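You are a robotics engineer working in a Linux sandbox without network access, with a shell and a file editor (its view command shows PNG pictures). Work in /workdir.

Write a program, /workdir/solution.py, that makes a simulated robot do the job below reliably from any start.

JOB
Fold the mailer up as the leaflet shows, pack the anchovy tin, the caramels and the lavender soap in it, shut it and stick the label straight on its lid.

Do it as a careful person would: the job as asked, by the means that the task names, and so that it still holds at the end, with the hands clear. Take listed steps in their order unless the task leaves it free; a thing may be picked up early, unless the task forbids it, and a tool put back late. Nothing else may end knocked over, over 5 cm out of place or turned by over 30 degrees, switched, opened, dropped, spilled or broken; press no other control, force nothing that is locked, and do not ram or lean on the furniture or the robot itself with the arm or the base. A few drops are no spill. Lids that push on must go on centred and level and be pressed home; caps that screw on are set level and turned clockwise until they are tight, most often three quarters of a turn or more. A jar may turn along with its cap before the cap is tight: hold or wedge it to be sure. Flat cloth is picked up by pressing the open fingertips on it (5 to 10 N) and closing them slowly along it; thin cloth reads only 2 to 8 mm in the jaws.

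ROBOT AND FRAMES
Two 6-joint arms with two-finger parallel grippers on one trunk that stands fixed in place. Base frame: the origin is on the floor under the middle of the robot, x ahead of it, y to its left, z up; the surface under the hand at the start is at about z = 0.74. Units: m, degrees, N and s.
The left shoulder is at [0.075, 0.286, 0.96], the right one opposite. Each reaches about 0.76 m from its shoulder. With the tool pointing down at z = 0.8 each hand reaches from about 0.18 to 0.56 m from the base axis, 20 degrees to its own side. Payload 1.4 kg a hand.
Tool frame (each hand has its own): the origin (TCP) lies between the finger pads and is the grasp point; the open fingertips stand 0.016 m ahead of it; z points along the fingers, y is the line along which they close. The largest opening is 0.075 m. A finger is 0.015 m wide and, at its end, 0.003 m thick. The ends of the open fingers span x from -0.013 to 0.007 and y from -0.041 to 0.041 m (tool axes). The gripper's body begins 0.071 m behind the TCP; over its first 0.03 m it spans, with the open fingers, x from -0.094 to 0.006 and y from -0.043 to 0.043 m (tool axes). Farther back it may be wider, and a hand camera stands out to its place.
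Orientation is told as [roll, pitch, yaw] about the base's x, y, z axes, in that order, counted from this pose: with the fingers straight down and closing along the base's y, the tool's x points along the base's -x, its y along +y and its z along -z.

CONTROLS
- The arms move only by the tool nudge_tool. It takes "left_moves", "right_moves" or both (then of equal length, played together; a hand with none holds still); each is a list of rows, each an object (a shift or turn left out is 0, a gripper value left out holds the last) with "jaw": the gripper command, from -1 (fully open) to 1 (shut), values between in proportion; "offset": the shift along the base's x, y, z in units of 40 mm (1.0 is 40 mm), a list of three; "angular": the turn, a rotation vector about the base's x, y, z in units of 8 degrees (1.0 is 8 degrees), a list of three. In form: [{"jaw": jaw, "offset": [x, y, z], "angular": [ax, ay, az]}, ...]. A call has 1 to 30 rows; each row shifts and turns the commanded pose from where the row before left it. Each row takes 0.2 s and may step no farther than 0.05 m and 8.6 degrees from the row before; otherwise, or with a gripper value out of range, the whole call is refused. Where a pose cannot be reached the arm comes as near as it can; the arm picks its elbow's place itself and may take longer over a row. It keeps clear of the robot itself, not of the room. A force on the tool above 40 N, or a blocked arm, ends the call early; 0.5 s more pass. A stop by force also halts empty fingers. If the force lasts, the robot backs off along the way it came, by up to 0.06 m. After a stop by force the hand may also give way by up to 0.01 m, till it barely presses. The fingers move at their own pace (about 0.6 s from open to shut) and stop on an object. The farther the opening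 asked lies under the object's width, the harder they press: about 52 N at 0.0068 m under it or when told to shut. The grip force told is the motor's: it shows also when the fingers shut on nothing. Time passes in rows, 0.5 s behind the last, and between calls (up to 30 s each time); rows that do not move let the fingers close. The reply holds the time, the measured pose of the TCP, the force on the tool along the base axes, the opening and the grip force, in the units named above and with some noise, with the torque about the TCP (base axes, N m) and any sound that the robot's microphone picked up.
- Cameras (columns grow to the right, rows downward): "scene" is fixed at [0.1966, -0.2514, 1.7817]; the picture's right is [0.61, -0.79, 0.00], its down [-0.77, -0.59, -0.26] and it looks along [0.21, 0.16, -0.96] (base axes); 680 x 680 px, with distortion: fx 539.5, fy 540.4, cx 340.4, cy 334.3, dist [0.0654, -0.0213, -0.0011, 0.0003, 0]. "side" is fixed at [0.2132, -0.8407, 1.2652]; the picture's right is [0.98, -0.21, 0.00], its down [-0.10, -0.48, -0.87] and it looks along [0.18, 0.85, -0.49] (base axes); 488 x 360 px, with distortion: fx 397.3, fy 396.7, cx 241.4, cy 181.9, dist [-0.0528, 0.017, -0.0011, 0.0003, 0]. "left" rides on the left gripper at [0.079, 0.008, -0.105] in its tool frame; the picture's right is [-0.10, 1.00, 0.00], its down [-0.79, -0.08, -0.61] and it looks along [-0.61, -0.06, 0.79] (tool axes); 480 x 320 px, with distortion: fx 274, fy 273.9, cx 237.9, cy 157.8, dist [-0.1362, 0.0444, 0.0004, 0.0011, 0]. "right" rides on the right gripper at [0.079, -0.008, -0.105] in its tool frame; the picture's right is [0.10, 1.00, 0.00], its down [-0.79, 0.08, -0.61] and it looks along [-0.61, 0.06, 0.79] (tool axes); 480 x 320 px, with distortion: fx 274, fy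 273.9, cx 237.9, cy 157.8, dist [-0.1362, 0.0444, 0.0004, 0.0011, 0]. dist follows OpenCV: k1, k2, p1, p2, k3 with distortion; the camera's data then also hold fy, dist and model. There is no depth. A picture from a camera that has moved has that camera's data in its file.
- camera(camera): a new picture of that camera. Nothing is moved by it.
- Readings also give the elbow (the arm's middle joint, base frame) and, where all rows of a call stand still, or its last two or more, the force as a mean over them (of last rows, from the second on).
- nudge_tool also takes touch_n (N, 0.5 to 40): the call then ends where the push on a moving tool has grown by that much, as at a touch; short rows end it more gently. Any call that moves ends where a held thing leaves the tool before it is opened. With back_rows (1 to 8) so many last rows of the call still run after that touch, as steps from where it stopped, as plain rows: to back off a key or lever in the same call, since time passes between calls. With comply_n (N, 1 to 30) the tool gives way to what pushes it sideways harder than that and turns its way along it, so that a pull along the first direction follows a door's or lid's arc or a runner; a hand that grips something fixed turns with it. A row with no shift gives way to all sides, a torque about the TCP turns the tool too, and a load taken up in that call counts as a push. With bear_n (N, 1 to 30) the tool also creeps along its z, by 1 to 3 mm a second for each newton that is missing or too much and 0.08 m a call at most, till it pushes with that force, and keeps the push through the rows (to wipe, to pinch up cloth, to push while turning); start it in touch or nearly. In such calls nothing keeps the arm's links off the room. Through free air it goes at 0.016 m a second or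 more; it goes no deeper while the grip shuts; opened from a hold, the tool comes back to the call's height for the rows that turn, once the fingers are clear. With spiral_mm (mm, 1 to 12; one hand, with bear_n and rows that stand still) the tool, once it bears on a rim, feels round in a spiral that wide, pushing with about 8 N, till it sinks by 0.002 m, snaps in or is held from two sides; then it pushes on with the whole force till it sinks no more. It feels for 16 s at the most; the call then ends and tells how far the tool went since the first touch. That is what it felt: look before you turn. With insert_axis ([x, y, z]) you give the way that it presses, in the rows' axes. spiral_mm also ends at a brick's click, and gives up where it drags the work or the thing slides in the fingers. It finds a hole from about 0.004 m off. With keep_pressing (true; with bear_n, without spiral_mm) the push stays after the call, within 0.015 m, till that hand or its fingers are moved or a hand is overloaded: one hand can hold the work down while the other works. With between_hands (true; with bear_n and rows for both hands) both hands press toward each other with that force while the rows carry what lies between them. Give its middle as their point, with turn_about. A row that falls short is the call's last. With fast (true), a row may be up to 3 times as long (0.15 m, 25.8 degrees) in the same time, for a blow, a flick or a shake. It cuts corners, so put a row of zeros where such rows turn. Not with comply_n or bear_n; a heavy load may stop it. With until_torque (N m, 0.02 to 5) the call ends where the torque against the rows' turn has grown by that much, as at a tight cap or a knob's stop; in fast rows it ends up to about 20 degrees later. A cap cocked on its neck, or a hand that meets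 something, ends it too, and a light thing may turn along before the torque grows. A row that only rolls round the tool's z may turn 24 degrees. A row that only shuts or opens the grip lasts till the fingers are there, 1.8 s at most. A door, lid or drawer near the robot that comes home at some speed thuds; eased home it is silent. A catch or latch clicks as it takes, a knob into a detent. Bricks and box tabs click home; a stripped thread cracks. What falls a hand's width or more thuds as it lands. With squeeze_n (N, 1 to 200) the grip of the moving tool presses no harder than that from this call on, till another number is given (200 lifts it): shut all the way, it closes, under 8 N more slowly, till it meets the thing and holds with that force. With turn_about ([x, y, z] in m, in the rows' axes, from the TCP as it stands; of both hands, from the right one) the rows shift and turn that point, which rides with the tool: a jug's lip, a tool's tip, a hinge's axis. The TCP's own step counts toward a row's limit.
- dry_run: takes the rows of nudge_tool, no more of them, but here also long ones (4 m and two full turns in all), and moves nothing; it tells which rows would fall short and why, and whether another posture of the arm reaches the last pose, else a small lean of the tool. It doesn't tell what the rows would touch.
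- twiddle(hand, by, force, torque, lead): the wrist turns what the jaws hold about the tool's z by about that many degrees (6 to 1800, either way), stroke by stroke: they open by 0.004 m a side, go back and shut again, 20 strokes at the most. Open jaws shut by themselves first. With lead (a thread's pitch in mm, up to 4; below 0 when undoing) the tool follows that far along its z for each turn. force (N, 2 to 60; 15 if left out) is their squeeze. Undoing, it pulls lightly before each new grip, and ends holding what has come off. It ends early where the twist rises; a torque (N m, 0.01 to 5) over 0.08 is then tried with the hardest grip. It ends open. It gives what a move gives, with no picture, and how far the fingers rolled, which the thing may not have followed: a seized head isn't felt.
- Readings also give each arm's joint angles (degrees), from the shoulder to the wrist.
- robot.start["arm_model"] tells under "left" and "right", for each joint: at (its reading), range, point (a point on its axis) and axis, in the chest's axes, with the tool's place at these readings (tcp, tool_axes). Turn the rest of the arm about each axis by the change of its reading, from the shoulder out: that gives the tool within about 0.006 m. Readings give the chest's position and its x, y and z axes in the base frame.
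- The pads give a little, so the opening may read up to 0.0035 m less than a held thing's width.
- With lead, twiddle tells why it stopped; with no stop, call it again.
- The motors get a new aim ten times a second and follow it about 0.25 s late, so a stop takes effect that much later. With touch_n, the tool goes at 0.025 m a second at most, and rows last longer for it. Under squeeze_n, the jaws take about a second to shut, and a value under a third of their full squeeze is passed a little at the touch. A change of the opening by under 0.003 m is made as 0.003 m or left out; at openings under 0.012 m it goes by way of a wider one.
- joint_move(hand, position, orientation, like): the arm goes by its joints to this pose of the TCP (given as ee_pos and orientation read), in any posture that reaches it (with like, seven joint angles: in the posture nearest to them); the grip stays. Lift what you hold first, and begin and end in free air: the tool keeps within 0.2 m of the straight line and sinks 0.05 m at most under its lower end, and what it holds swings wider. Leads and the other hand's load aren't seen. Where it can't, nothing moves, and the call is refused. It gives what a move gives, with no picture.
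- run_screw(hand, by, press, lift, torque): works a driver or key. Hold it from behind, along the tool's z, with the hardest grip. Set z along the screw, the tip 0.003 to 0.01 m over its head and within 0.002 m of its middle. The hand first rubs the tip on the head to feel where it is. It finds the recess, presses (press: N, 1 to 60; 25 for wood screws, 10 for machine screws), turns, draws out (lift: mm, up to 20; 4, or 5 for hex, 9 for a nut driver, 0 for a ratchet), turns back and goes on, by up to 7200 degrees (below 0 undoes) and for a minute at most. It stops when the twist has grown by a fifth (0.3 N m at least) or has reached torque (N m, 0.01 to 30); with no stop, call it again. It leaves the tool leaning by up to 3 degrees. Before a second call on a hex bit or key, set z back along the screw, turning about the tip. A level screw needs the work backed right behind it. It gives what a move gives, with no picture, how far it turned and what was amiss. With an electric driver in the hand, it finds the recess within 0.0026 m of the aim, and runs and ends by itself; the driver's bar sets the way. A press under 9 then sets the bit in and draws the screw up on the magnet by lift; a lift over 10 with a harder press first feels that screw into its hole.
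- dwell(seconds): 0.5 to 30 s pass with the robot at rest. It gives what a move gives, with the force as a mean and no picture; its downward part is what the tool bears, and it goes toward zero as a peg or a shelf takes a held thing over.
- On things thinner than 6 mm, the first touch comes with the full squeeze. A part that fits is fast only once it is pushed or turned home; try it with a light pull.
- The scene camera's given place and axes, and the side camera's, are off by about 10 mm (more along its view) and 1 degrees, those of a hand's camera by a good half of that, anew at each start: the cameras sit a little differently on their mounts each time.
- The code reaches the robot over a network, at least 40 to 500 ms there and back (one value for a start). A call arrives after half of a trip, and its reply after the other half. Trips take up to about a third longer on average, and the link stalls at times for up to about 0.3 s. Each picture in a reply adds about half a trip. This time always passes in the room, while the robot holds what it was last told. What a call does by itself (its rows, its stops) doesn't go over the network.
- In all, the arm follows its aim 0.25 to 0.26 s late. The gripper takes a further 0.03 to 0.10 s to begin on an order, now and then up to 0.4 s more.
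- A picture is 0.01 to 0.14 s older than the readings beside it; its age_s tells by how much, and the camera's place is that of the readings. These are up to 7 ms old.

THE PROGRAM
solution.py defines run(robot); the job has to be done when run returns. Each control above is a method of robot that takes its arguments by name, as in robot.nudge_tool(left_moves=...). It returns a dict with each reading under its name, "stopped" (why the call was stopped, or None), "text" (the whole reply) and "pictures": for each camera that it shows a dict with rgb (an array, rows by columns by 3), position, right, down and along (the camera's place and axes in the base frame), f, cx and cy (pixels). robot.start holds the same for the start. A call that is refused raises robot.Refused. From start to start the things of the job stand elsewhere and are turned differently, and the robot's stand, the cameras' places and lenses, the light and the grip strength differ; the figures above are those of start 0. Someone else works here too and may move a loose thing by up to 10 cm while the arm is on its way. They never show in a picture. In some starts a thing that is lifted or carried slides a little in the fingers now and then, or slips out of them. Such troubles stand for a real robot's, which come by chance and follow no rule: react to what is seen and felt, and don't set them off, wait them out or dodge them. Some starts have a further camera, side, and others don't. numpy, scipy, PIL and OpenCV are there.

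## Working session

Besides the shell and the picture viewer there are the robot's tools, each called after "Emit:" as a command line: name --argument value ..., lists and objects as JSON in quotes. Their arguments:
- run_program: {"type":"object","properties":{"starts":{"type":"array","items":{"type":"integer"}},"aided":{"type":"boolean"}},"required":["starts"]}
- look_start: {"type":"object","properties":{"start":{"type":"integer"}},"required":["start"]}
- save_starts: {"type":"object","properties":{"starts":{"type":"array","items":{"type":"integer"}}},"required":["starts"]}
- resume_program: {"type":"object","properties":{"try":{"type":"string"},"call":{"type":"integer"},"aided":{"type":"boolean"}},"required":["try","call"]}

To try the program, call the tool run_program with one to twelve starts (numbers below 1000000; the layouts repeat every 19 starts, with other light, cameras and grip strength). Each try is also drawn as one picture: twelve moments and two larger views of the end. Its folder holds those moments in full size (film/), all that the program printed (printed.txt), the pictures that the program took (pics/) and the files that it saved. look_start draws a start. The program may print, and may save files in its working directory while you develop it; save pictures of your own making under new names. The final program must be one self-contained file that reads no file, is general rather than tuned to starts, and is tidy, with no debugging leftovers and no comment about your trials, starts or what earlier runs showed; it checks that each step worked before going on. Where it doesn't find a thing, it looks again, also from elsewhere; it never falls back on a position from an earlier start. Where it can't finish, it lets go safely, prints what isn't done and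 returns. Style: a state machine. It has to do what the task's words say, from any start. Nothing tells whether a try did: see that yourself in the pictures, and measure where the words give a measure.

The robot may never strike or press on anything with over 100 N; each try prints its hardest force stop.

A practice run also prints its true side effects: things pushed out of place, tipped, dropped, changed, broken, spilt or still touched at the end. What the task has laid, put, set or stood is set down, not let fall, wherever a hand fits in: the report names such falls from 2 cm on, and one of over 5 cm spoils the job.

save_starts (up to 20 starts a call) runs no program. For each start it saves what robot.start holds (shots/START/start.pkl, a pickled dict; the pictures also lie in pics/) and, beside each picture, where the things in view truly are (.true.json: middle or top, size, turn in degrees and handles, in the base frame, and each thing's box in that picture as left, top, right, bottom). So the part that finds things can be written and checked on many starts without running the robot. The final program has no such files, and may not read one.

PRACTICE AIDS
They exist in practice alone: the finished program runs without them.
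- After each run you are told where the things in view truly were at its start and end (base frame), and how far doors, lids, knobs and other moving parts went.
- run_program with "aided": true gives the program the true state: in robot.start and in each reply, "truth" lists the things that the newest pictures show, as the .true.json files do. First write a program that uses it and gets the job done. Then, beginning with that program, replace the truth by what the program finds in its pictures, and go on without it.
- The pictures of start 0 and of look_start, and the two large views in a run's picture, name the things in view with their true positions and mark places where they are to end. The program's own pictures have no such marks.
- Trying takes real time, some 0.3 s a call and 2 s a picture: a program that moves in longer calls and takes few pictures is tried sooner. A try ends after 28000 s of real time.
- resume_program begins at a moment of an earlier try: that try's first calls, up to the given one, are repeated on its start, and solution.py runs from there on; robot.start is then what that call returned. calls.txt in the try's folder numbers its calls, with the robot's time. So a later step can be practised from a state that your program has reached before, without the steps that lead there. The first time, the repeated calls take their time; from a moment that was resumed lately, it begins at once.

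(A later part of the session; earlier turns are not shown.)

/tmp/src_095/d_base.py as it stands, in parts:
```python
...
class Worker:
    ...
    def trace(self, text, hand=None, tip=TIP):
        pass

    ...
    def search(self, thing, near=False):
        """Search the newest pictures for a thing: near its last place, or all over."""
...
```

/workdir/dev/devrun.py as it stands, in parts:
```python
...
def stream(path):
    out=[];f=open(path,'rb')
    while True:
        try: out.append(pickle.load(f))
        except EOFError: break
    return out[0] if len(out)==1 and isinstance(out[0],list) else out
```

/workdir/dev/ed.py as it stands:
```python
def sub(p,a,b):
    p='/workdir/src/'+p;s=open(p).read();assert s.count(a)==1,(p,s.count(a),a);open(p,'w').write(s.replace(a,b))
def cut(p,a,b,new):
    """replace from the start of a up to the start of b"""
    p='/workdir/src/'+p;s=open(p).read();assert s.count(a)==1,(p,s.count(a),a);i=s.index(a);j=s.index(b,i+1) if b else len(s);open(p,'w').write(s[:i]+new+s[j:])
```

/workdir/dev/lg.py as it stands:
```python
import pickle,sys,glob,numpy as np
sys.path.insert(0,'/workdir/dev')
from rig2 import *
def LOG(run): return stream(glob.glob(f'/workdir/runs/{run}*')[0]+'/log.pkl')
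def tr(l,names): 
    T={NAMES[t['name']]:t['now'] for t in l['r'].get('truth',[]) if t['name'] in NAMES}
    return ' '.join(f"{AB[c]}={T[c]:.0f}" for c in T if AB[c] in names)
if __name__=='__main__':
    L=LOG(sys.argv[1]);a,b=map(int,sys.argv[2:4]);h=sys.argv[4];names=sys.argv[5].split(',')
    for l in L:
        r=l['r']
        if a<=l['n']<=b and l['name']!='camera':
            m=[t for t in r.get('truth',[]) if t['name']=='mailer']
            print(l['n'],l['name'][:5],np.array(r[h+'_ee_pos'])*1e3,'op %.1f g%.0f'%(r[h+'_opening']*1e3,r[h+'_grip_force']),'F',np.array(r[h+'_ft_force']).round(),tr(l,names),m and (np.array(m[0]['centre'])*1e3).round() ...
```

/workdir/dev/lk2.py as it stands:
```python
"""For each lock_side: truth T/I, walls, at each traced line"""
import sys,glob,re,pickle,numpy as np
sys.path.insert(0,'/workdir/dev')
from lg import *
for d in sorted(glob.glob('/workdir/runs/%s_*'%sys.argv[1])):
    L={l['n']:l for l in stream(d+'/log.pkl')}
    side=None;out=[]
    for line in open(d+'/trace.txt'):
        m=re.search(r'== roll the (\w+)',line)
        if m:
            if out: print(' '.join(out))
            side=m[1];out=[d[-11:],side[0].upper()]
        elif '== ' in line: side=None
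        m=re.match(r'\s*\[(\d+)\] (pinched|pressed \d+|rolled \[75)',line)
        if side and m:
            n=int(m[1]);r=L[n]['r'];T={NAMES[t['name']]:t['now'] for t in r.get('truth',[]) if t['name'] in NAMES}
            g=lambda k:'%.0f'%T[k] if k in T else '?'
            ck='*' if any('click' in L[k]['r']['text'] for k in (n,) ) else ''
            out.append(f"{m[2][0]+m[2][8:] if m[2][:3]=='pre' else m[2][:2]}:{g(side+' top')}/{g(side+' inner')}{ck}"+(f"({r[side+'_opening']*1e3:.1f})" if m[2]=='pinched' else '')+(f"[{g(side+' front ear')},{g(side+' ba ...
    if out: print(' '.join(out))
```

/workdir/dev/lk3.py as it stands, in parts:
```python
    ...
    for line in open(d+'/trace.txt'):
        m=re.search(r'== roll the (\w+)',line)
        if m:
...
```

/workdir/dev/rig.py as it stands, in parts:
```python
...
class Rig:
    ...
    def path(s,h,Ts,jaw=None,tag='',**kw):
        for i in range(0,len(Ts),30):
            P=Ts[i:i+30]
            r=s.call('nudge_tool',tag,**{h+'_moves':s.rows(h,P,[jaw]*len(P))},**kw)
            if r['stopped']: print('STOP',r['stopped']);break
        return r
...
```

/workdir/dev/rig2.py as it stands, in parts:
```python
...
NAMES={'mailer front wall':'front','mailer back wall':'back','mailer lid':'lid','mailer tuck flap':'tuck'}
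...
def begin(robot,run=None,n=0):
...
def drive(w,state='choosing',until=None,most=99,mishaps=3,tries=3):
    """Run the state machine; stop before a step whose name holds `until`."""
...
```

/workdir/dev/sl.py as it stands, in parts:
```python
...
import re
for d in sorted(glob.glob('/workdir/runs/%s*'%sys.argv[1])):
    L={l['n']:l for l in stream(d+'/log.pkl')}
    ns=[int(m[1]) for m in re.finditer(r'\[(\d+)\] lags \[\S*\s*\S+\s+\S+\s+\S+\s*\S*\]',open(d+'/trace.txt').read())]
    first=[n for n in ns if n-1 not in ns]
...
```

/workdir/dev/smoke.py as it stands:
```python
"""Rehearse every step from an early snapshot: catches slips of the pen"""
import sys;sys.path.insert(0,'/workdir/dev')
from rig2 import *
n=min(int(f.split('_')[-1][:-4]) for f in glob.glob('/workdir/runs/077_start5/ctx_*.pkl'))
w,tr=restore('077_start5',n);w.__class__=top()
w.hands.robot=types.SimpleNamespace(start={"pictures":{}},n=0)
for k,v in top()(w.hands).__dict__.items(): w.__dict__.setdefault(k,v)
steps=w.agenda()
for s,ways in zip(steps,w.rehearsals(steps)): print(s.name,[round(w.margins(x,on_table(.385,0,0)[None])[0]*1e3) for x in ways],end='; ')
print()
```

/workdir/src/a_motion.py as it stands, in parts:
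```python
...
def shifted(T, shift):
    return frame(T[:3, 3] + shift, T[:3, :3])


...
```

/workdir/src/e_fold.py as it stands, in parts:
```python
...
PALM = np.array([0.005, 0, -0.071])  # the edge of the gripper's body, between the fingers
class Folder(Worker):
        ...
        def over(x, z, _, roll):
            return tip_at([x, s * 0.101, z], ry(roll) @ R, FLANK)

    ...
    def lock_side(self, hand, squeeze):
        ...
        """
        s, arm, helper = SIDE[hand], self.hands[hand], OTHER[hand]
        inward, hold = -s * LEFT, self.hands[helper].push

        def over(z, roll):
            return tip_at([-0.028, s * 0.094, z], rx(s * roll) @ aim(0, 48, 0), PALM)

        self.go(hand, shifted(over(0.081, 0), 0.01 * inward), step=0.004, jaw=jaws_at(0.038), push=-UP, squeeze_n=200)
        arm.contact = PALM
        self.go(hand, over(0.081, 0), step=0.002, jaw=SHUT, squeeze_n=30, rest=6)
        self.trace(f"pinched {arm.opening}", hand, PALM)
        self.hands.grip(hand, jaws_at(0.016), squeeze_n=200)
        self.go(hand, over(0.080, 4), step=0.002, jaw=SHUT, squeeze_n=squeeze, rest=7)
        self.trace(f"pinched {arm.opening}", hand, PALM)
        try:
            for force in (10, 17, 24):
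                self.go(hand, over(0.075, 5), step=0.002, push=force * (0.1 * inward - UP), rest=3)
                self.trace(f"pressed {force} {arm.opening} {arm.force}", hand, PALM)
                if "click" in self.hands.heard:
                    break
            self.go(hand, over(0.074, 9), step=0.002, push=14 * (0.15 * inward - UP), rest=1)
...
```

```bash
cd /workdir; cat > dev/rl2.py <<'EOF'
"""For each roll: tip y,z and O/T/I at the stops"""
import sys,glob,re,pickle,numpy as np
sys.path.insert(0,'/workdir/dev')
from lg import *
for pat in sys.argv[1:]:
  for d in sorted(glob.glob('/workdir/runs/%s*'%pat)):
    L={l['n']:l for l in stream(d+'/log.pkl')}
    side=None;out=[]
    for line in open(d+'/trace.txt'):
        m=re.search(r'== roll the (\w+)',line)
        if m:
            if out: print(' '.join(out))
            side=m[1];out=[d[-11:].replace('_start','_').strip('/'),side[0].upper()]
        elif '== ' in line: side=None
        m=re.match(r'\s*\[(\d+)\] rolled \[(150|92|85|81|77|74|75)\b.*\] [\d.]+ [lr] \[(.*?)\] miss',line)
        if side and m:
            n=int(m[1]);r=L[n]['r'];T={NAMES[t['name']]:t['now'] for t in r.get('truth',[]) if t['name'] in NAMES}
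            g=lambda k:'%.0f'%T[k] if k in T else '?'
            p=[float(x) for x in m[3].split()]
            out.append((f"({abs(p[1]):.0f},{p[2]:.0f})" if m[2]!='150' else '')+f"{g(side+' outer')}/{g(side+' top')}/{g(side+' inner')}")
    if out: print(' '.join(out))
EOF
python3 dev/rl2.py 095 096
```

```text
095_0 R 55/4/16 (110,67)90/9/20 (99,61)91/30/31 (93,48)90/83/32 (88,41)90/90/43 (86,36)90/92/49 (87,27)90/94/60
095_0 L 50/5/22 (109,65)90/8/26 (100,58)90/29/42 (92,46)90/82/40 (88,36)89/98/43 (86,31)89/98/48 (87,20)89/98/61
095_10 R 51/8/20 (109,67)90/10/22 (99,61)91/26/40 (92,52)90/65/43 (88,43)90/71/64 (86,34)90/77/69 (86,25)90/80/77
095_10 L 54/4/14 (110,66)90/10/20 (100,60)90/36/27 (91,46)90/95/25 (88,38)89/99/38 (85,32)89/99/46 (87,25)89/98/59
095_11 R 52/5/26 (108,66)90/8/31 (98,58)90/28/51 (91,45)90/75/51 (89,38)90/87/56 (87,31)89/90/60 (86,22)89/90/68
095_11 L 52/5/25 (107,65)90/9/31 (98,59)90/26/50 (91,42)86/81/49 (88,33)89/95/54 (86,28)89/98/53 (87,21)89/98/61
095_2 R 53/4/22 (110,67)90/8/27 (99,60)90/32/42 (92,51)90/67/43 (89,40)90/77/66 (87,31)90/82/68 (88,23)90/88/72
095_2 L 51/6/20 (110,66)90/8/23 (101,60)90/26/41 (92,44)87/87/40 (88,32)89/98/49 (87,27)89/98/53 (88,20)89/98/62
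095_3 R 51/4/26 (110,65)90/7/30 (100,58)91/26/50 (91,47)90/72/50 (88,36)90/86/57 (86,30)90/90/59 (88,21)90/92/66
095_3 L 52/1/26 (112,64)90/5/30 (102,58)90/28/49 (94,44)86/81/48 (90,33)89/96/52 (88,28)89/98/54 (90,21)89/98/62
095_6 R 52/4/24 (108,66)90/6/27 (98,59)91/24/48 (91,48)90/68/50 (87,41)89/75/61 (84,34)89/74/72 (86,23)89/72/86
095_6 R 49/41/67 (108,68)58/41/67 (102,51)61/40/75 (93,50)78/32/82 (90,52)84/22/92 (87,55)84/22/92
095_6 R 49/28/67 (109,67)57/28/67 (101,51)61/35/80 (93,50)78/25/90 (88,52)85/7/106 (86,55)85/11/103
095_6 R 49/22/67 (107,64)61/24/71 (100,51)63/31/84 (93,50)78/19/95 (89,52)85/6/107 (86,55)86/9/105
095_7 R 54/1/23 (109,67)90/5/29 (99,61)91/18/49 (93,49)90/64/52 (89,34)90/71/76 (86,27)90/73/79 (88,21)89/75/84
095_7 L 50/5/24 (110,63)90/8/28 (100,58)90/38/43 (93,44)87/88/42 (88,37)88/95/47 (86,33)89/98/48 (86,22)89/98/60
095_8 R 52/7/20 (110,66)90/10/24 (100,60)91/30/38 (91,49)90/77/38 (88,40)90/88/48 (88,29)88/88/63 (88,23)89/91/68
095_8 L 51/7/21 (108,67)90/10/25 (99,60)90/30/41 (92,44)86/86/40 (89,34)89/98/47 (86,28)89/98/51 (88,20)89/98/60
095_9 R 50/3/25 (110,63)90/8/31 (101,58)92/30/43 (92,47)90/77/44 (88,39)90/87/52 (86,31)90/90/58 (86,25)90/90/66
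095_9 L 52/1/27 (112,63)90/6/34 (103,57)90/37/48 (92,42)86/81/51 (90,33)88/90/59 (87,27)89/96/56 (88,19)89/98/62
096_6 R 51/4/24 (110,66)86/9/34 (98,60)90/19/51 (90,47)90/60/61 (87,37)89/74/68 (84,32)89/75/74 (86,22)89/76/83
```

```bash
cd /workdir; cat > /tmp/e3.py <<'EOF'
import sys; sys.path.insert(0,'/workdir/dev')
from ed import *
sub('e_fold.py','''        arm.contact = PALM
        self.go(hand, over(0.081, 0), step=0.002, jaw=SHUT''','''        arm.contact = PALM
        self.go(hand, shifted(over(0.073, 0), 0.01 * inward), step=0.002, push=-20 * UP, rest=15)
        self.trace(f"pressed 10 {arm.opening} {arm.force}", hand, PALM)
        self.go(hand, shifted(over(0.079, 0), 0.01 * inward), step=0.002, push=-UP)
        self.go(hand, over(0.081, 0), step=0.002, jaw=SHUT''')
EOF
python3 /tmp/e3.py
```

```text
(no output)
```

Emit:
resume_program --try "095_start6" --call 577 --aided true

```text
start 6: the program ran to its end; ended at 980 s after 56 calls; force stops 0; side effects: none; picture: runs/097_start6/film.png
truly, at the start (base frame, m): mailer middle [0.464, 0.114, 0.741], turned -84.0 degrees; anchovy tin middle [0.453, 0.552, 0.749], turned -162.0 degrees; mailer inside top [0.468, 0.114, 0.743], turned -84.0 degrees; caramels middle [0.615, 0.441, 0.749], turned 95.0 degrees; lavender soap middle [0.48, -0.251, 0.749], turned 53.0 degrees; label middle [0.619, -0.147, 0.815], turned -84.0 degrees; mailer left inner wall middle [0.444, 0.312, 0.741], turned to 0.0 degrees (shut 90.0, open 0.0); mailer left wall top middle [0.447, 0.278, 0.741], turned to 0.0 degrees (shut 90.0, open 0.0); mailer right inner wall middle [0.484, -0.085, 0.741], turned to 0.0 degrees (shut 90.0, open 0.0); mailer left front ear middle [0.363, 0.225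, 0.741], turned to -0.0 degrees (shut 90.0, open 0.0)
truly, at the end (base frame, m): mailer middle [0.39, -0.023, 0.741], turned -88.0 degrees; anchovy tin middle [0.453, 0.552, 0.749], turned -162.0 degrees; mailer inside top [0.394, -0.023, 0.743], turned -88.0 degrees; caramels middle [0.616, 0.438, 0.749], turned 95.0 degrees; lavender soap middle [0.554, -0.431, 0.749], turned 53.0 degrees; label middle [0.619, -0.147, 0.815], turned -84.0 degrees; mailer left inner wall middle [0.383, 0.176, 0.743], turned to -0.0 degrees (shut 90.0, open 0.0); mailer left lid wing middle [0.444, 0.089, 0.863], turned to -1.4 degrees (shut 90.0, open 0.0); mailer left wall top middle [0.384, 0.141, 0.742], turned to 0.5 degrees (shut 90.0, open 0.0); mailer right lid wing middle [0.452, -0.132, 0.863], turned to -1.2 degrees (shut 90.0, open 0.0); mailer right wall top middle [0.393, -0.119, 0.805], turned to 89.8 degrees (shut 90.0, open 0.0); mailer left front ear middle [0.352, 0.074, 0.772], turned to 80.7 degrees (shut 90.0, open 0.0); mailer left outer wall middle [0.385, 0.106, 0.742], turned to 0.6 degrees (shut 90.0, open 0.0); mailer right outer wall middle [0.393, -0.122, 0.773], turned to 89.6 degrees (shut 90.0, open 0.0); mailer right inner wall middle [0.393, -0.115, 0.774], turned to 89.5 degrees (shut 90.0, open 0.0); mailer left back ear middle [0.419, 0.076, 0.771], turned to 83.4 degrees (shut 90.0, open 0.0)
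truly, parts that move: mailer left inner wall turns from 90 (shut) to 0 (open) degrees: 0 at the start, 0 to 0 on the way, -0 at the end; mailer left wall top turns from 90 (shut) to 0 (open) degrees: 0 at the start, 0 to 0.5 on the way, 0.5 at the end; mailer right inner wall turns from 90 (shut) to 0 (open) degrees: 0 at the start, 0 to 109.8 on the way, 89.5 at the end; mailer left front ear turns from 90 (shut) to 0 (open) degrees: -0 at the start, -0 to 89 on the way, 80.7 at the end; mailer right wall top turns from 90 (shut) to 0 (open) degrees: 4.1 at the start, 4 to 94.6 on the way, 89.8 at the end; mailer right front ear turns from 90 (shut) to 0 (open) degrees: 83.2 at the start, 83.2 to 90.1 on the way, 89.5 at the end; mailer right outer wall turns from 90 (shut) to 0 (open) degrees: 38.2 at the start, 38.2 to 90.4 on the way, 89.6 at the end; mailer right lid wing turns from 90 (shut) to 0 (open) degrees: 0 at the start, -1.2 to 0 on the way, -1.2 at the end
```

```bash
cd /workdir; grep -E 'pinched|pressed|!!|END|STOP|>>' runs/097_start6/trace.txt | cut -c1-150 | head -42; python3 dev/lk2.py 097
```

```text
  [607] pressed 10 0.0382 [-3.3  0.7 22. ] r [-35.7 -83.4  69.1] miss [ 7.7 -0.6  3.9] felt [  6.9   1.  -34.2]
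  [609] pinched 0.0086 r [-31.5 -94.1  76.7] miss [3.5 0.1 4.3] felt [-0.2 -0.8  1.6]
   [610] >> right hand out of reach, approached as far as the arm can: row 1 (row 1: the arm can't take that pose from this posture; short by 0.0 m an
  [611] pinched 0.009 r [-27.4 -89.3  82.9] miss [-0.6 -4.7 -2.9] felt [ 5.3  1.1 -0.5]
  [612] pressed 10 0.0101 [-4.6 -5.7 12.3] r [-27.3 -89.6  77.1] miss [-0.7 -4.4 -2.1] felt [ 3.9  1.7 -6.8]
  [613] pressed 17 0.0101 [-6.2 -8.1 19.8] r [-27.8 -89.6  76.7] miss [-0.2 -4.4 -1.7] felt [  4.2   2.5 -14.4]
   [614] >> heard: click, click
  [614] pressed 24 0.0113 [-3.3 -4.7 20.5] r [-28.5 -89.4  70.4] miss [ 0.5 -4.6  4.6] felt [  3.8   2.8 -22.6]
  [616] pressed 14 0.0164 [-2.3 -2.2 11.4] r [-27.3 -87.   70.7] miss [-0.7 -7.   2.3] felt [  6.5   2.2 -17. ]
  [617] pressed 20 0.0164 [-0.4 -1.6 17.3] r [-27.6 -86.8  70. ] miss [-0.4 -7.2  3. ] felt [  6.5   2.7 -23.1]
  [618] pressed 26 0.0168 [-0.4 -2.  21.4] r [-28.4 -86.9  68.8] miss [ 0.4 -7.1  4.2] felt [  7.2   3.4 -30.1]
END arranging 633 176s 17:16 BW=91 FW=88 LBE=83 LFE=81 RBE=90? RFE=90? RIW=90 ROW=90 RWT=90 | 390 -23 741 y2 t0
/097_start6 R ro:77/82[89,90] p10:95/59 pi:70/110(8.6) pi:74/106(9.0) p10:76/104 p17:77/104 p24:81/100* p14:85/96 p20:86/95 p26:90/90
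```

```bash
cd /workdir; ls; wc -l src/*.py; cat solution.py; cat dev/res.sh; cat dev/brief.sh
```

```text
dev
old
pics
runs
shots
solution.py
src
src_v1
start0
   463 src/a_motion.py
    72 src/b_mailer.py
   124 src/c_room.py
   408 src/c_sight.py
   306 src/d_base.py
   436 src/e_fold.py
   176 src/f_pack.py
   197 src/g_lid.py
   278 src/h_plan.py
   164 src/z_job.py
  2624 total
import sys; sys.path.insert(0,'/workdir/dev')
from rig2 import *
def run(robot):
    w,spy=begin(robot,'095_start6',577); drive(w,most=1)
#!/bin/bash
# res.sh RUN_start CALL "drive args"
cat > /workdir/solution.py <<EOT
import sys; sys.path.insert(0,'/workdir/dev')
from rig2 import *
def run(robot):
    w,spy=begin(robot,'$1',$2); drive(w,$3)
EOT
cat /workdir/solution.py
# one line a step: the step, calls, what was measured afterwards
for d in /workdir/runs/$1*; do echo "## $(basename $d)"; f=$d/trace.txt; [ -f $f ] || f=$d/printed.txt
python - $f <<'P'
import sys,re
out=[];cur=None
for l in open(sys.argv[1]):
    l=l.strip();m=re.match(r'\[(\d+)\] (.*)',l);t=m[2] if m else l
    if t.startswith('=='):
        w=re.sub(r'np.float64\((\d+)\.\d+\)',r'\1',t[3:]);w=re.sub(r" the|'|,\)|\)",'',w);cur=[f'{m[1]} {w}',{},[]];out.append(cur);continue
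    if cur is None: cur=['survey',{},[]];out.append(cur)
    if t.startswith('SEE mailer'):
        for k,v in re.findall(r' ([A-Z]+)=(\S+)',t): cur[1][k]=v
        if 'UNSEEN' in t and 'UNSEEN' not in cur[2]: cur[2].append('UNSEEN')
    elif t.startswith('room ') and int(t.split()[2])<3: cur[2].append(t)
    elif t.startswith(('!!','STOPPED','to ','clearing','>>','Not done','END','The mailer','Traceback')) or 'Error' in t: cur[2].append(t[:110])
for c in out: print(c[0],'|',' '.join(f'{k}={v}' for k,v in c[1].items()),'|','; '.join(c[2][:7]+c[2][7:][-1:]))
P
done
```

```bash
cd /workdir; cat src/z_job.py; cat dev/rig2.py; cat dev/devrun.py
```

```text
# ---------------------------------------------------------------- the job

# A step: whether it is done, its moves, the choices of arguments for them, and how far creases may be folded afterwards.
Step = namedtuple("Step", "name done moves ways ranges")
ATTEMPTS, MISHAPS = 5, 30
# For each kind of crease: its first and its greatest fold, the angle to which it should spring back, and the least that will do.
FOLDS = {"back": (156, 162, 90, 74), "front": (158, 164, 90, 74), "ear": (142, 158, 86, 66), "wing": (155, 165, 92, 74),
         "tuck": (105, 125, 55, 38)}


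class Job(Planner):
    """The state machine. Each state is a method that gives the next state."""

    def __init__(self, hands):
        super().__init__(hands)
        self.step, self.way, self.attempts, self.mishaps, self.surveyed = None, None, Counter(), 0, False

    def further(self, crease):
        """How far to fold a crease for it to spring back as it should."""
        first, most, aim, _ = FOLDS[crease.split()[-1]]
        last = self.folds.get(crease, 0.0)
        return first if last < first else min(last + max(aim - self.angles[crease], 0.0) / 0.55, most)

    def stays(self, crease, short):
        """Whether a crease is no more than so many degrees short of its angle, or will do and can't be folded farther."""
        _, most, aim, least = FOLDS[crease.split()[-1]]
        return self.angles[crease] > (least if self.folds.get(crease, 0.0) >= most else aim - short)

    def agenda(self):
        """The steps in their order."""
        a, further, stays, sides = self.angles, self.further, self.stays, ("right", "left")
        begun = bool(self.locked) or max(a[c] for c in CREASES if "ear" in c) > 30
        back = {("back",): (20, 116), ("lid",): (-16, 24), **{(h + " wing",): (-8, 32) for h in HANDS},
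                **{(h + " back ear",): (-24, 12) for h in HANDS}}
        steps = [Step("crease the front and back walls", min(a["front"], a["back"]) > 24, "crease_walls", [(h,) for h in sides],
                      {("back",): (0, 72), ("front",): (0, 72)}),
                 Step("raise the back wall", a["back"] > 43, "overfold_back", [(h, 105) for h in HANDS], back),
                 Step("stand the back wall up", begun or stays("back", 5), "overfold_back", [(h, further("back")) for h in HANDS], back),
                 Step("stand the front wall up", begun or stays("front", 5), "overfold_front", [(h, further("front")) for h in sides],
                      {("front",): (20, 116), **{(h + " front ear",): (-24, 12) for h in HANDS}})]
        for hand, end in (("right", "front"), ("left", "front"), ("right", "back"), ("left", "back")):
            ear = f"{hand} {end} ear"
            steps.append(Step(f"fold the {ear} in", a[hand + " outer"] > 35 or stays(ear, 11), "fold_ear",
                              [(hand, end, further(ear))], {(ear,): (-20, 120)}))
        for hand in sides:
            bends = {(hand + " outer",): (0, 96), (hand + " top", hand + " inner"): (0, 30)}
            steps.append(Step(f"raise the {hand} side", a[hand + " outer"] > 35, "raise_side", [(hand,)], bends))
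            steps.append(Step(f"roll the {hand} side in", hand in self.locked, "roll_side", [(hand, twist) for twist in (8, 15)],
                              {(hand + " outer",): (0, 96), (hand + " top",): (0, 92), (hand + " inner",): (0, 116),
                               ("front",): (68, 96), ("back",): (68, 96),
                               **{(f"{OTHER[hand]} {end} ear",): (40, 108) for end in ("front", "back")}}))
        steps += [Step(f"pack the {name}", name in self.stowed, "pack", [(name,)], {}) for name in GOODS]
        steps.append(Step("draw the goods off the walls", self.huddled, "huddle", [()], {}))
        for hand in sides:
            wing = hand + " wing"
            steps.append(Step(f"fold the {wing} in", a["lid"] > 60 or stays(wing, 11), "fold_wing", [(hand, further(wing))],
                              {("lid",): (-20, 28), (wing,): (0, 120)}))
        steps.append(Step("crease the tuck flap", a["lid"] > 60 or stays("tuck", 10), "crease_tuck", [(further("tuck"),)],
                          {("lid",): (-20, 28), ("tuck",): (0, 100)}))
        steps.append(Step("shut the lid", "lid" in self.square, "shut_lid", [(110,)], {("lid",): (0, 96)}))
        steps.append(Step("stick the label on", self.labelled, "stick_label", [self.label_grip()], {}))
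        return steps

    def withdraw(self, hand):
        """Ease any push, let go of the card, and draw back; a load stays in the jaws."""
        arm = self.hands[hand]
        if hand in self.loads and self.hands.carrying and not self.holding(self.carried):
            self.release(hand, 0.075)
        self.hands.ease(hand)
        if hand not in self.loads and arm.opening > 0.0015:
            self.hands.grip(hand, jaws_at(min(arm.opening + 0.02, 0.075)), squeeze_n=200)
        arm.contact, router = TIP, self.router(hand)
        if arm.tip[2] < TABLE + 0.14:
            ways = [shifted(arm.goal, 0.07 * unit(way)) for way in (-arm.goal[:3, 2], UP - arm.goal[:3, 2], UP, arm.points[0] - arm.tip)]
            self.hands.go(hand, max(ways, key=lambda T: router.room(line(arm.goal, T, 0.01)).sum()), step=0.012)

    def put_back(self, hand):
        """Set what a hand still holds down where it came from."""
        if self.hands.carrying:
            self.put(self.carried, self.origin, 0.095)
        else:
            self.travel(hand, self.at_feeder(*self.pinch)[3], 0.16)
            self.release(hand, 0.03)

    # ------------------------------------------------------------ states

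    def surveying(self):
        self.survey()
        self.surveyed = True
        return "choosing"

    def choosing(self):
        self.step = next((step for step in self.agenda() if not step.done), None)
        if self.step is None:
            return "finishing"
        self.attempts[self.step.name] += 1
        return "arranging" if self.attempts[self.step.name] <= ATTEMPTS else "finishing"

    def arranging(self):
        enough = LEAST * max(1, self.attempts[self.step.name]) if self.way else np.inf
        self.way = self.arrange([step for step in self.agenda() if not step.done], enough)
        return "working"

    def working(self):
        self.trace(f"== {self.step.name} {self.way}")
        getattr(self, self.step.moves)(*self.way)
        return "checking"

    def checking(self):
        for hand in HANDS:
            self.park(hand)
        self.expect(self.check(self.step.ranges, 0.005), "the mailer can't be seen")
        if self.step.moves == "roll_side" and self.attempts[self.step.name] > 1 and self.angles[self.way[0] + " outer"] > 82:
            self.lock(self.way[0])
        if self.step.moves == "shut_lid" and "lid" in self.square:
            self.check_lid()
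        return "choosing"

    def recovering(self):
        """Get the hands clear, and find out how things stand."""
        self.mishaps += 1
        if self.mishaps > MISHAPS:
            return "finishing"
        if not self.surveyed:
            return "surveying"
        for move in (self.withdraw, self.park):
            for hand in sorted(HANDS, key=lambda h: h == self.holder):
                with suppress(Trouble):
                    move(hand)
        if not self.reassess(self.step.ranges):
            self.seek(["mailer"])
        loose = [name for name in GOODS if name not in self.stowed and not (self.hands.carrying and name == self.carried)]
        lost = [thing for thing in ["feeder"] * (not self.peeled) + loose if not self.locate(thing, 0.003)]
        if lost:
            self.seek(lost)
        return "choosing"

    def finishing(self):
        for hand in HANDS:
            with suppress(Trouble, self.hands.robot.Refused):
                if hand in self.loads:
                    self.put_back(hand)
                self.rise(hand, 0.1)
                self.park(hand) if self.surveyed else self.stand_aside(hand)
        left = [step.name for step in self.agenda() if not step.done] if self.surveyed else ["find the things"]
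        print("Not done: " + "; ".join(left) if left else "The mailer is folded, packed, shut and labelled.")

    def advance(self, state):
        """Go through one state. Gives the next, or None at the end."""
        try:
            return getattr(self, state)()
        except (Trouble, self.hands.robot.Refused) as trouble:
            print(f"While {state}: {trouble}")
            if isinstance(trouble, Moved) and self.step:
                self.attempts[self.step.name] -= 0.75
            return "recovering"


def run(robot):
    job, state = Job(Hands(robot)), "surveying"
    while state:
        state = job.advance(state)
"""Harness for the vision-driven program: tracing against truth, snapshots, look logs."""
from devrun import *
from sol import *
import time,copy,traceback
cv2.setNumThreads(1)
NAMES={'mailer front wall':'front','mailer back wall':'back','mailer lid':'lid','mailer tuck flap':'tuck'}
for h in HANDS:
    NAMES.update({f'mailer {h} front ear':f'{h} front ear',f'mailer {h} back ear':f'{h} back ear',f'mailer {h} lid wing':f'{h} wing',f'mailer {h} outer wall':f'{h} outer',f'mailer {h} wall top':f'{h} top',f'mailer {h} inner wall':f'{h} inner'})
AB={n:(''.join(w[0] for w in n.split()).upper()) for n in CREASES}
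def true_pose(spy,n):
    t=spy.truth.get('label' if n=='feeder' else n)
    return t and on_table(*t['centre'][:2],t['yaw']+90*(n in('mailer','feeder','label')))
def _trace(self,text,hand=None,tip=TIP):
    spy=getattr(self.hands,'robot',None)
    if spy is None: return
    s=''
    if hand:
        a=self.hands[hand];I=inverse(self.box)
        s=f" {hand[0]} {place(I@a.pose,tip)*1e3} miss {(place(I@a.goal,tip)-place(I@a.pose,tip))*1e3} felt {I[:3,:3]@a.felt()}"
    print(f"  [{spy.n}] {text}{s}")
Worker.trace=_trace
_view=Sight.view
def view(self,camera,picture=None):
    v=_view(self,camera,picture);spy=self.hands.robot;v.n=getattr(spy,'n',0)
    if hasattr(spy,'fresh'): v.fresh=set(spy.fresh)
    return v
Sight.view=view
_locate=Worker.locate
def locate(self,thing,stirred=0.0,slack={},anywhere=False):
    spy=self.hands.robot
    if spy is None: return _locate(self,thing,stirred,slack,anywhere)
    rec=(thing,stirred,slack,self.sight.state.copy(),self.sight.doubt.astype(np.float32),dict(self.sight.heights),self.sight.root,dict(self.angles),[v.n for v in self.views])
    for v in self.views:
        if v.n not in spy.views:
            w=copy.copy(v);w.rgb=cv2.imencode('.png',np.clip(v.rgb*150,0,255).astype(np.uint8))[1];w.hidden=cv2.imencode('.png',v.hidden.astype(np.uint8))[1];w.shades={};spy.views[v.n]=1;pickle.dump(('view',v.n,w),spy.looks)
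    t0=time.time();ok=_locate(self,thing,stirred,slack,anywhere);fresh=set().union(*[v.fresh for v in self.views]);pickle.dump(('look',spy.n,rec,spy.truth,fresh),spy.looks);spy.looks.flush()
    s=f"  [{spy.n}] SEE {thing} {'' if ok else 'UNSEEN'}"
    if thing in self.sight.heights:
        P=self.sight.pose(thing);T=true_pose(spy,thing) if thing!='feeder' or not getattr(self,'peeled',0) else None;s+=' %.0f %.0f y%.1f'%(*P[:2,3]*1e3,heading(P))
        if T is not None: s+=' err %.0f %.0f %.1f'%(*(P-T)[:2,3]*1e3,wrap(heading(P)-heading(T),180 if thing in GOODS else 360))
    if thing=='mailer':
        tr={NAMES[n]:t['now'] for n,t in spy.truth.items() if n in NAMES and n in fresh};last=spy.__dict__.setdefault('lastA',{})
        for c,a in self.angles.items():
            if abs(a-last.get(c,0))>2 or (c in tr and abs(a-tr[c])>4): s+=f" {AB[c]}={a:.0f}"+(f"({tr[c]:.0f})" if c in tr else '');last[c]=a
    print(s,'%.1fs'%(time.time()-t0));return ok
Worker.locate=locate
def top():
    return getattr(S,'Job',Worker)
def begin(robot,run=None,n=0):
    spy=Spy(robot,n);spy.views={};spy.looks=open('looks.pkl','wb');pickle.dump(('start',robot.start),spy.looks);sys.stdout=open('trace.txt','w',buffering=1)
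    if run is None: w=top()(Hands(spy))
    else:
        w,tr=restore(run,n);w.__class__=top();w.hands.robot=spy;spy.truth={**tr,**spy.truth};w.views=[]
        if 'rolled' in w.__dict__: w.square=set();w.locked=set();[w.lock(h) for h in w.__dict__.pop('rolled')]
        for k,v in top()(w.hands).__dict__.items(): w.__dict__.setdefault(k,v)
        if isinstance(w.stowed,set): w.stowed={n:w.bed(n) for n in w.stowed}
    return w,spy
def keep(w):
    v=w.views;w.views=[];st=w.__dict__.pop('step',None);snap((w,w.hands.robot.truth),w.hands);w.views=v;w.step=st
def drive(w,state='choosing',until=None,most=99,mishaps=3,tries=3):
    """Run the state machine; stop before a step whose name holds `until`."""
    spy=w.hands.robot;n=0;n0=spy.n;t0=time.time()
    try:
        while state:
            if state=='choosing' and spy.n>n0: keep(w)
            if state=='recovering' and w.mishaps>=mishaps or state=='arranging' and w.attempts[w.step.name]>tries: break
            if state=='arranging':
                n+=1
                if n>most or until and until in w.step.name: break
            if hasattr(w,'advance'): state=w.advance(state)
            else: state=getattr(w,state)()
    except Exception: traceback.print_exc(file=sys.stdout)
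    finally: print('END',state,spy.n,'%.0fs'%(time.time()-t0),time.strftime('%H:%M'),spy.angles(),'|',spy.box());finish(spy)
_init=Trouble.__init__
def _ti(s,*a): _init(s,*a);print('  !!',*a,[f.name for f in traceback.extract_stack()][-6:-1])
Trouble.__init__=_ti
def finish(spy):
    import resource
    print('cpu %.0fs mem %dMB'%(time.process_time(),resource.getrusage(0).ru_maxrss/1024));sys.stdout.flush();sys.stdout=sys.__stdout__
"""Development harness: loads src/*.py into one namespace, logs calls, snapshots for resuming."""
import glob, pickle, sys, types, os, numpy as np
def load_src():
    if 'sol' in sys.modules: return sys.modules['sol']
    m=types.ModuleType('sol');sys.modules['sol']=m
    for f in sorted(glob.glob('/workdir/src/*.py')):
        exec(compile(open(f).read(),f,'exec'),m.__dict__)
    return m
S=load_src()
np.set_printoptions(precision=1,suppress=True,linewidth=200)
class Spy:
    """Wraps the robot: counts calls, keeps truth, logs."""
    def __init__(s,robot,n=0):
        s._r=robot;s.start=robot.start;s.Refused=robot.Refused;s.n=n;s.log=open('log.pkl','wb');s.truth={t['name']:t for t in robot.start.get('truth',[])};s.fresh=set(s.truth);s.hook=None
    def __getattr__(s,name):
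        def f(**kw):
            r=getattr(s._r,name)(**kw);s.n+=1
            for t in r.get('truth',[]): s.truth[t['name']]=t
            s.fresh={t['name'] for t in r.get('truth',[])}
            for t in r.get('truth',[]):
                w=t['name'].split()
                if w[-1]=='ear' and f'mailer {w[2]} wall' not in s.fresh and f'mailer {w[2]} wall' in s.truth and abs(t['axis'][2])>0.3:
                    a=np.array(t['axis'])*np.sign(t['axis'][2]);n=f'mailer {w[2]} wall';y=np.radians(s.truth['mailer']['yaw']+90)
                    s.truth[n]={**s.truth[n],'now':np.degrees(np.arctan2(a[2],(a[0]*np.cos(y)+a[1]*np.sin(y))*(1 if w[2]=='back' else -1)))};s.fresh.add(n)
            pickle.dump(dict(n=s.n,name=name,kw=kw,r={k:v for k,v in r.items() if k!='pictures'}),s.log);s.log.flush()
            if r.get('stopped'): print(f'   [{s.n}] STOPPED',r['stopped'])
            for l in r['text'].split('\n'):
                if l.split(':')[0] in ('sound','heard','sounds','note') or 'short' in l: print(f'   [{s.n}] >>',l[:200])
            return r
        return f
    def angles(s):
        ab=lambda n:''.join(w[0] for w in n.split()[1:]).upper()
        return ' '.join(f"{ab(n)}={t['now']:.0f}{'' if n in s.fresh else '?'}" for n,t in sorted(s.truth.items()) if 'now' in t and abs(t['now'])>2.5)
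    def box(s):
        m=s.truth.get('mailer');return m and '%.0f %.0f %.0f y%.0f t%.0f'%(*np.array(m['centre'])*1e3,m['yaw']+90,m['tilt'])
def snap(obj,hands):
    spy=hands.robot;hands.robot=None
    pickle.dump(obj,open(f'ctx_{spy.n}.pkl','wb'));hands.robot=spy
    print(f'--- snapshot at call {spy.n}')
def restore(run,n):
    return pickle.load(open(glob.glob(f'/workdir/runs/{run}')[0]+f'/ctx_{n}.pkl','rb'))
def show(hs,h,msg='',B=None):
    a=hs[h];B=np.eye(4) if B is None else B
    tip=S.place(S.inverse(B),a.tip)*1e3;m=a.miss()
    print(f"[{hs.robot.n}] {msg} {h[0]} tip {tip} miss {B[:3,:3].T@m[:3]*1e3} felt {B[:3,:3].T@a.felt()} | {hs.robot.angles()} | {hs.robot.box()}")
def TOP():
    c=S.Folder
    while c.__subclasses__(): c=c.__subclasses__()[0]
    return c

def stream(path):
    out=[];f=open(path,'rb')
    while True:
        try: out.append(pickle.load(f))
        except EOFError: break
    return out[0] if len(out)==1 and isinstance(out[0],list) else out
```

```bash
cd /workdir; cat > dev/full.sh <<'EOT'
#!/bin/bash
cat > /workdir/solution.py <<EOF
import sys; sys.path.insert(0,'/workdir/dev')
from rig2 import *
def run(robot):
    w,spy=begin(robot); drive(w,'surveying',mishaps=8,tries=4)
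EOF
cat /workdir/solution.py
EOT
chmod +x dev/full.sh; dev/full.sh; cd dev; time python smoke.py 2>&1 | tail -5; rm -rf /tmp/src_098; cp -r /workdir/src /tmp/src_098; nproc; free -g
```

```text
import sys; sys.path.insert(0,'/workdir/dev')
from rig2 import *
def run(robot):
    w,spy=begin(robot); drive(w,'surveying',mishaps=8,tries=4)
crease the front and back walls [8, 8]; raise the back wall [51, 33]; stand the back wall up [56, 42]; stand the front wall up [36, 28]; fold the right front ear in [34]; fold the left front ear in [31]; fold the right back ear in [33]; fold the left back ear in [39]; raise the right side [40]; roll the right side in [41, 41]; raise the left side [62]; roll the left side in [42, 42]; pack the anchovy tin [60]; pack the caramels [60]; pack the lavender soap [62]; draw the goods off the walls [62]; fold the right wing in [44]; fold the left wing in [54]; crease the tuck flap [28]; shut the lid [15]; stick the label on [27]; 
2
               total        used        free      shared  buff/cache   available
Mem:               3           0           3           0           0           3
Swap:              0           0           0
real	0m1.497s
user	0m1.617s
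sys	0m0.064s
```

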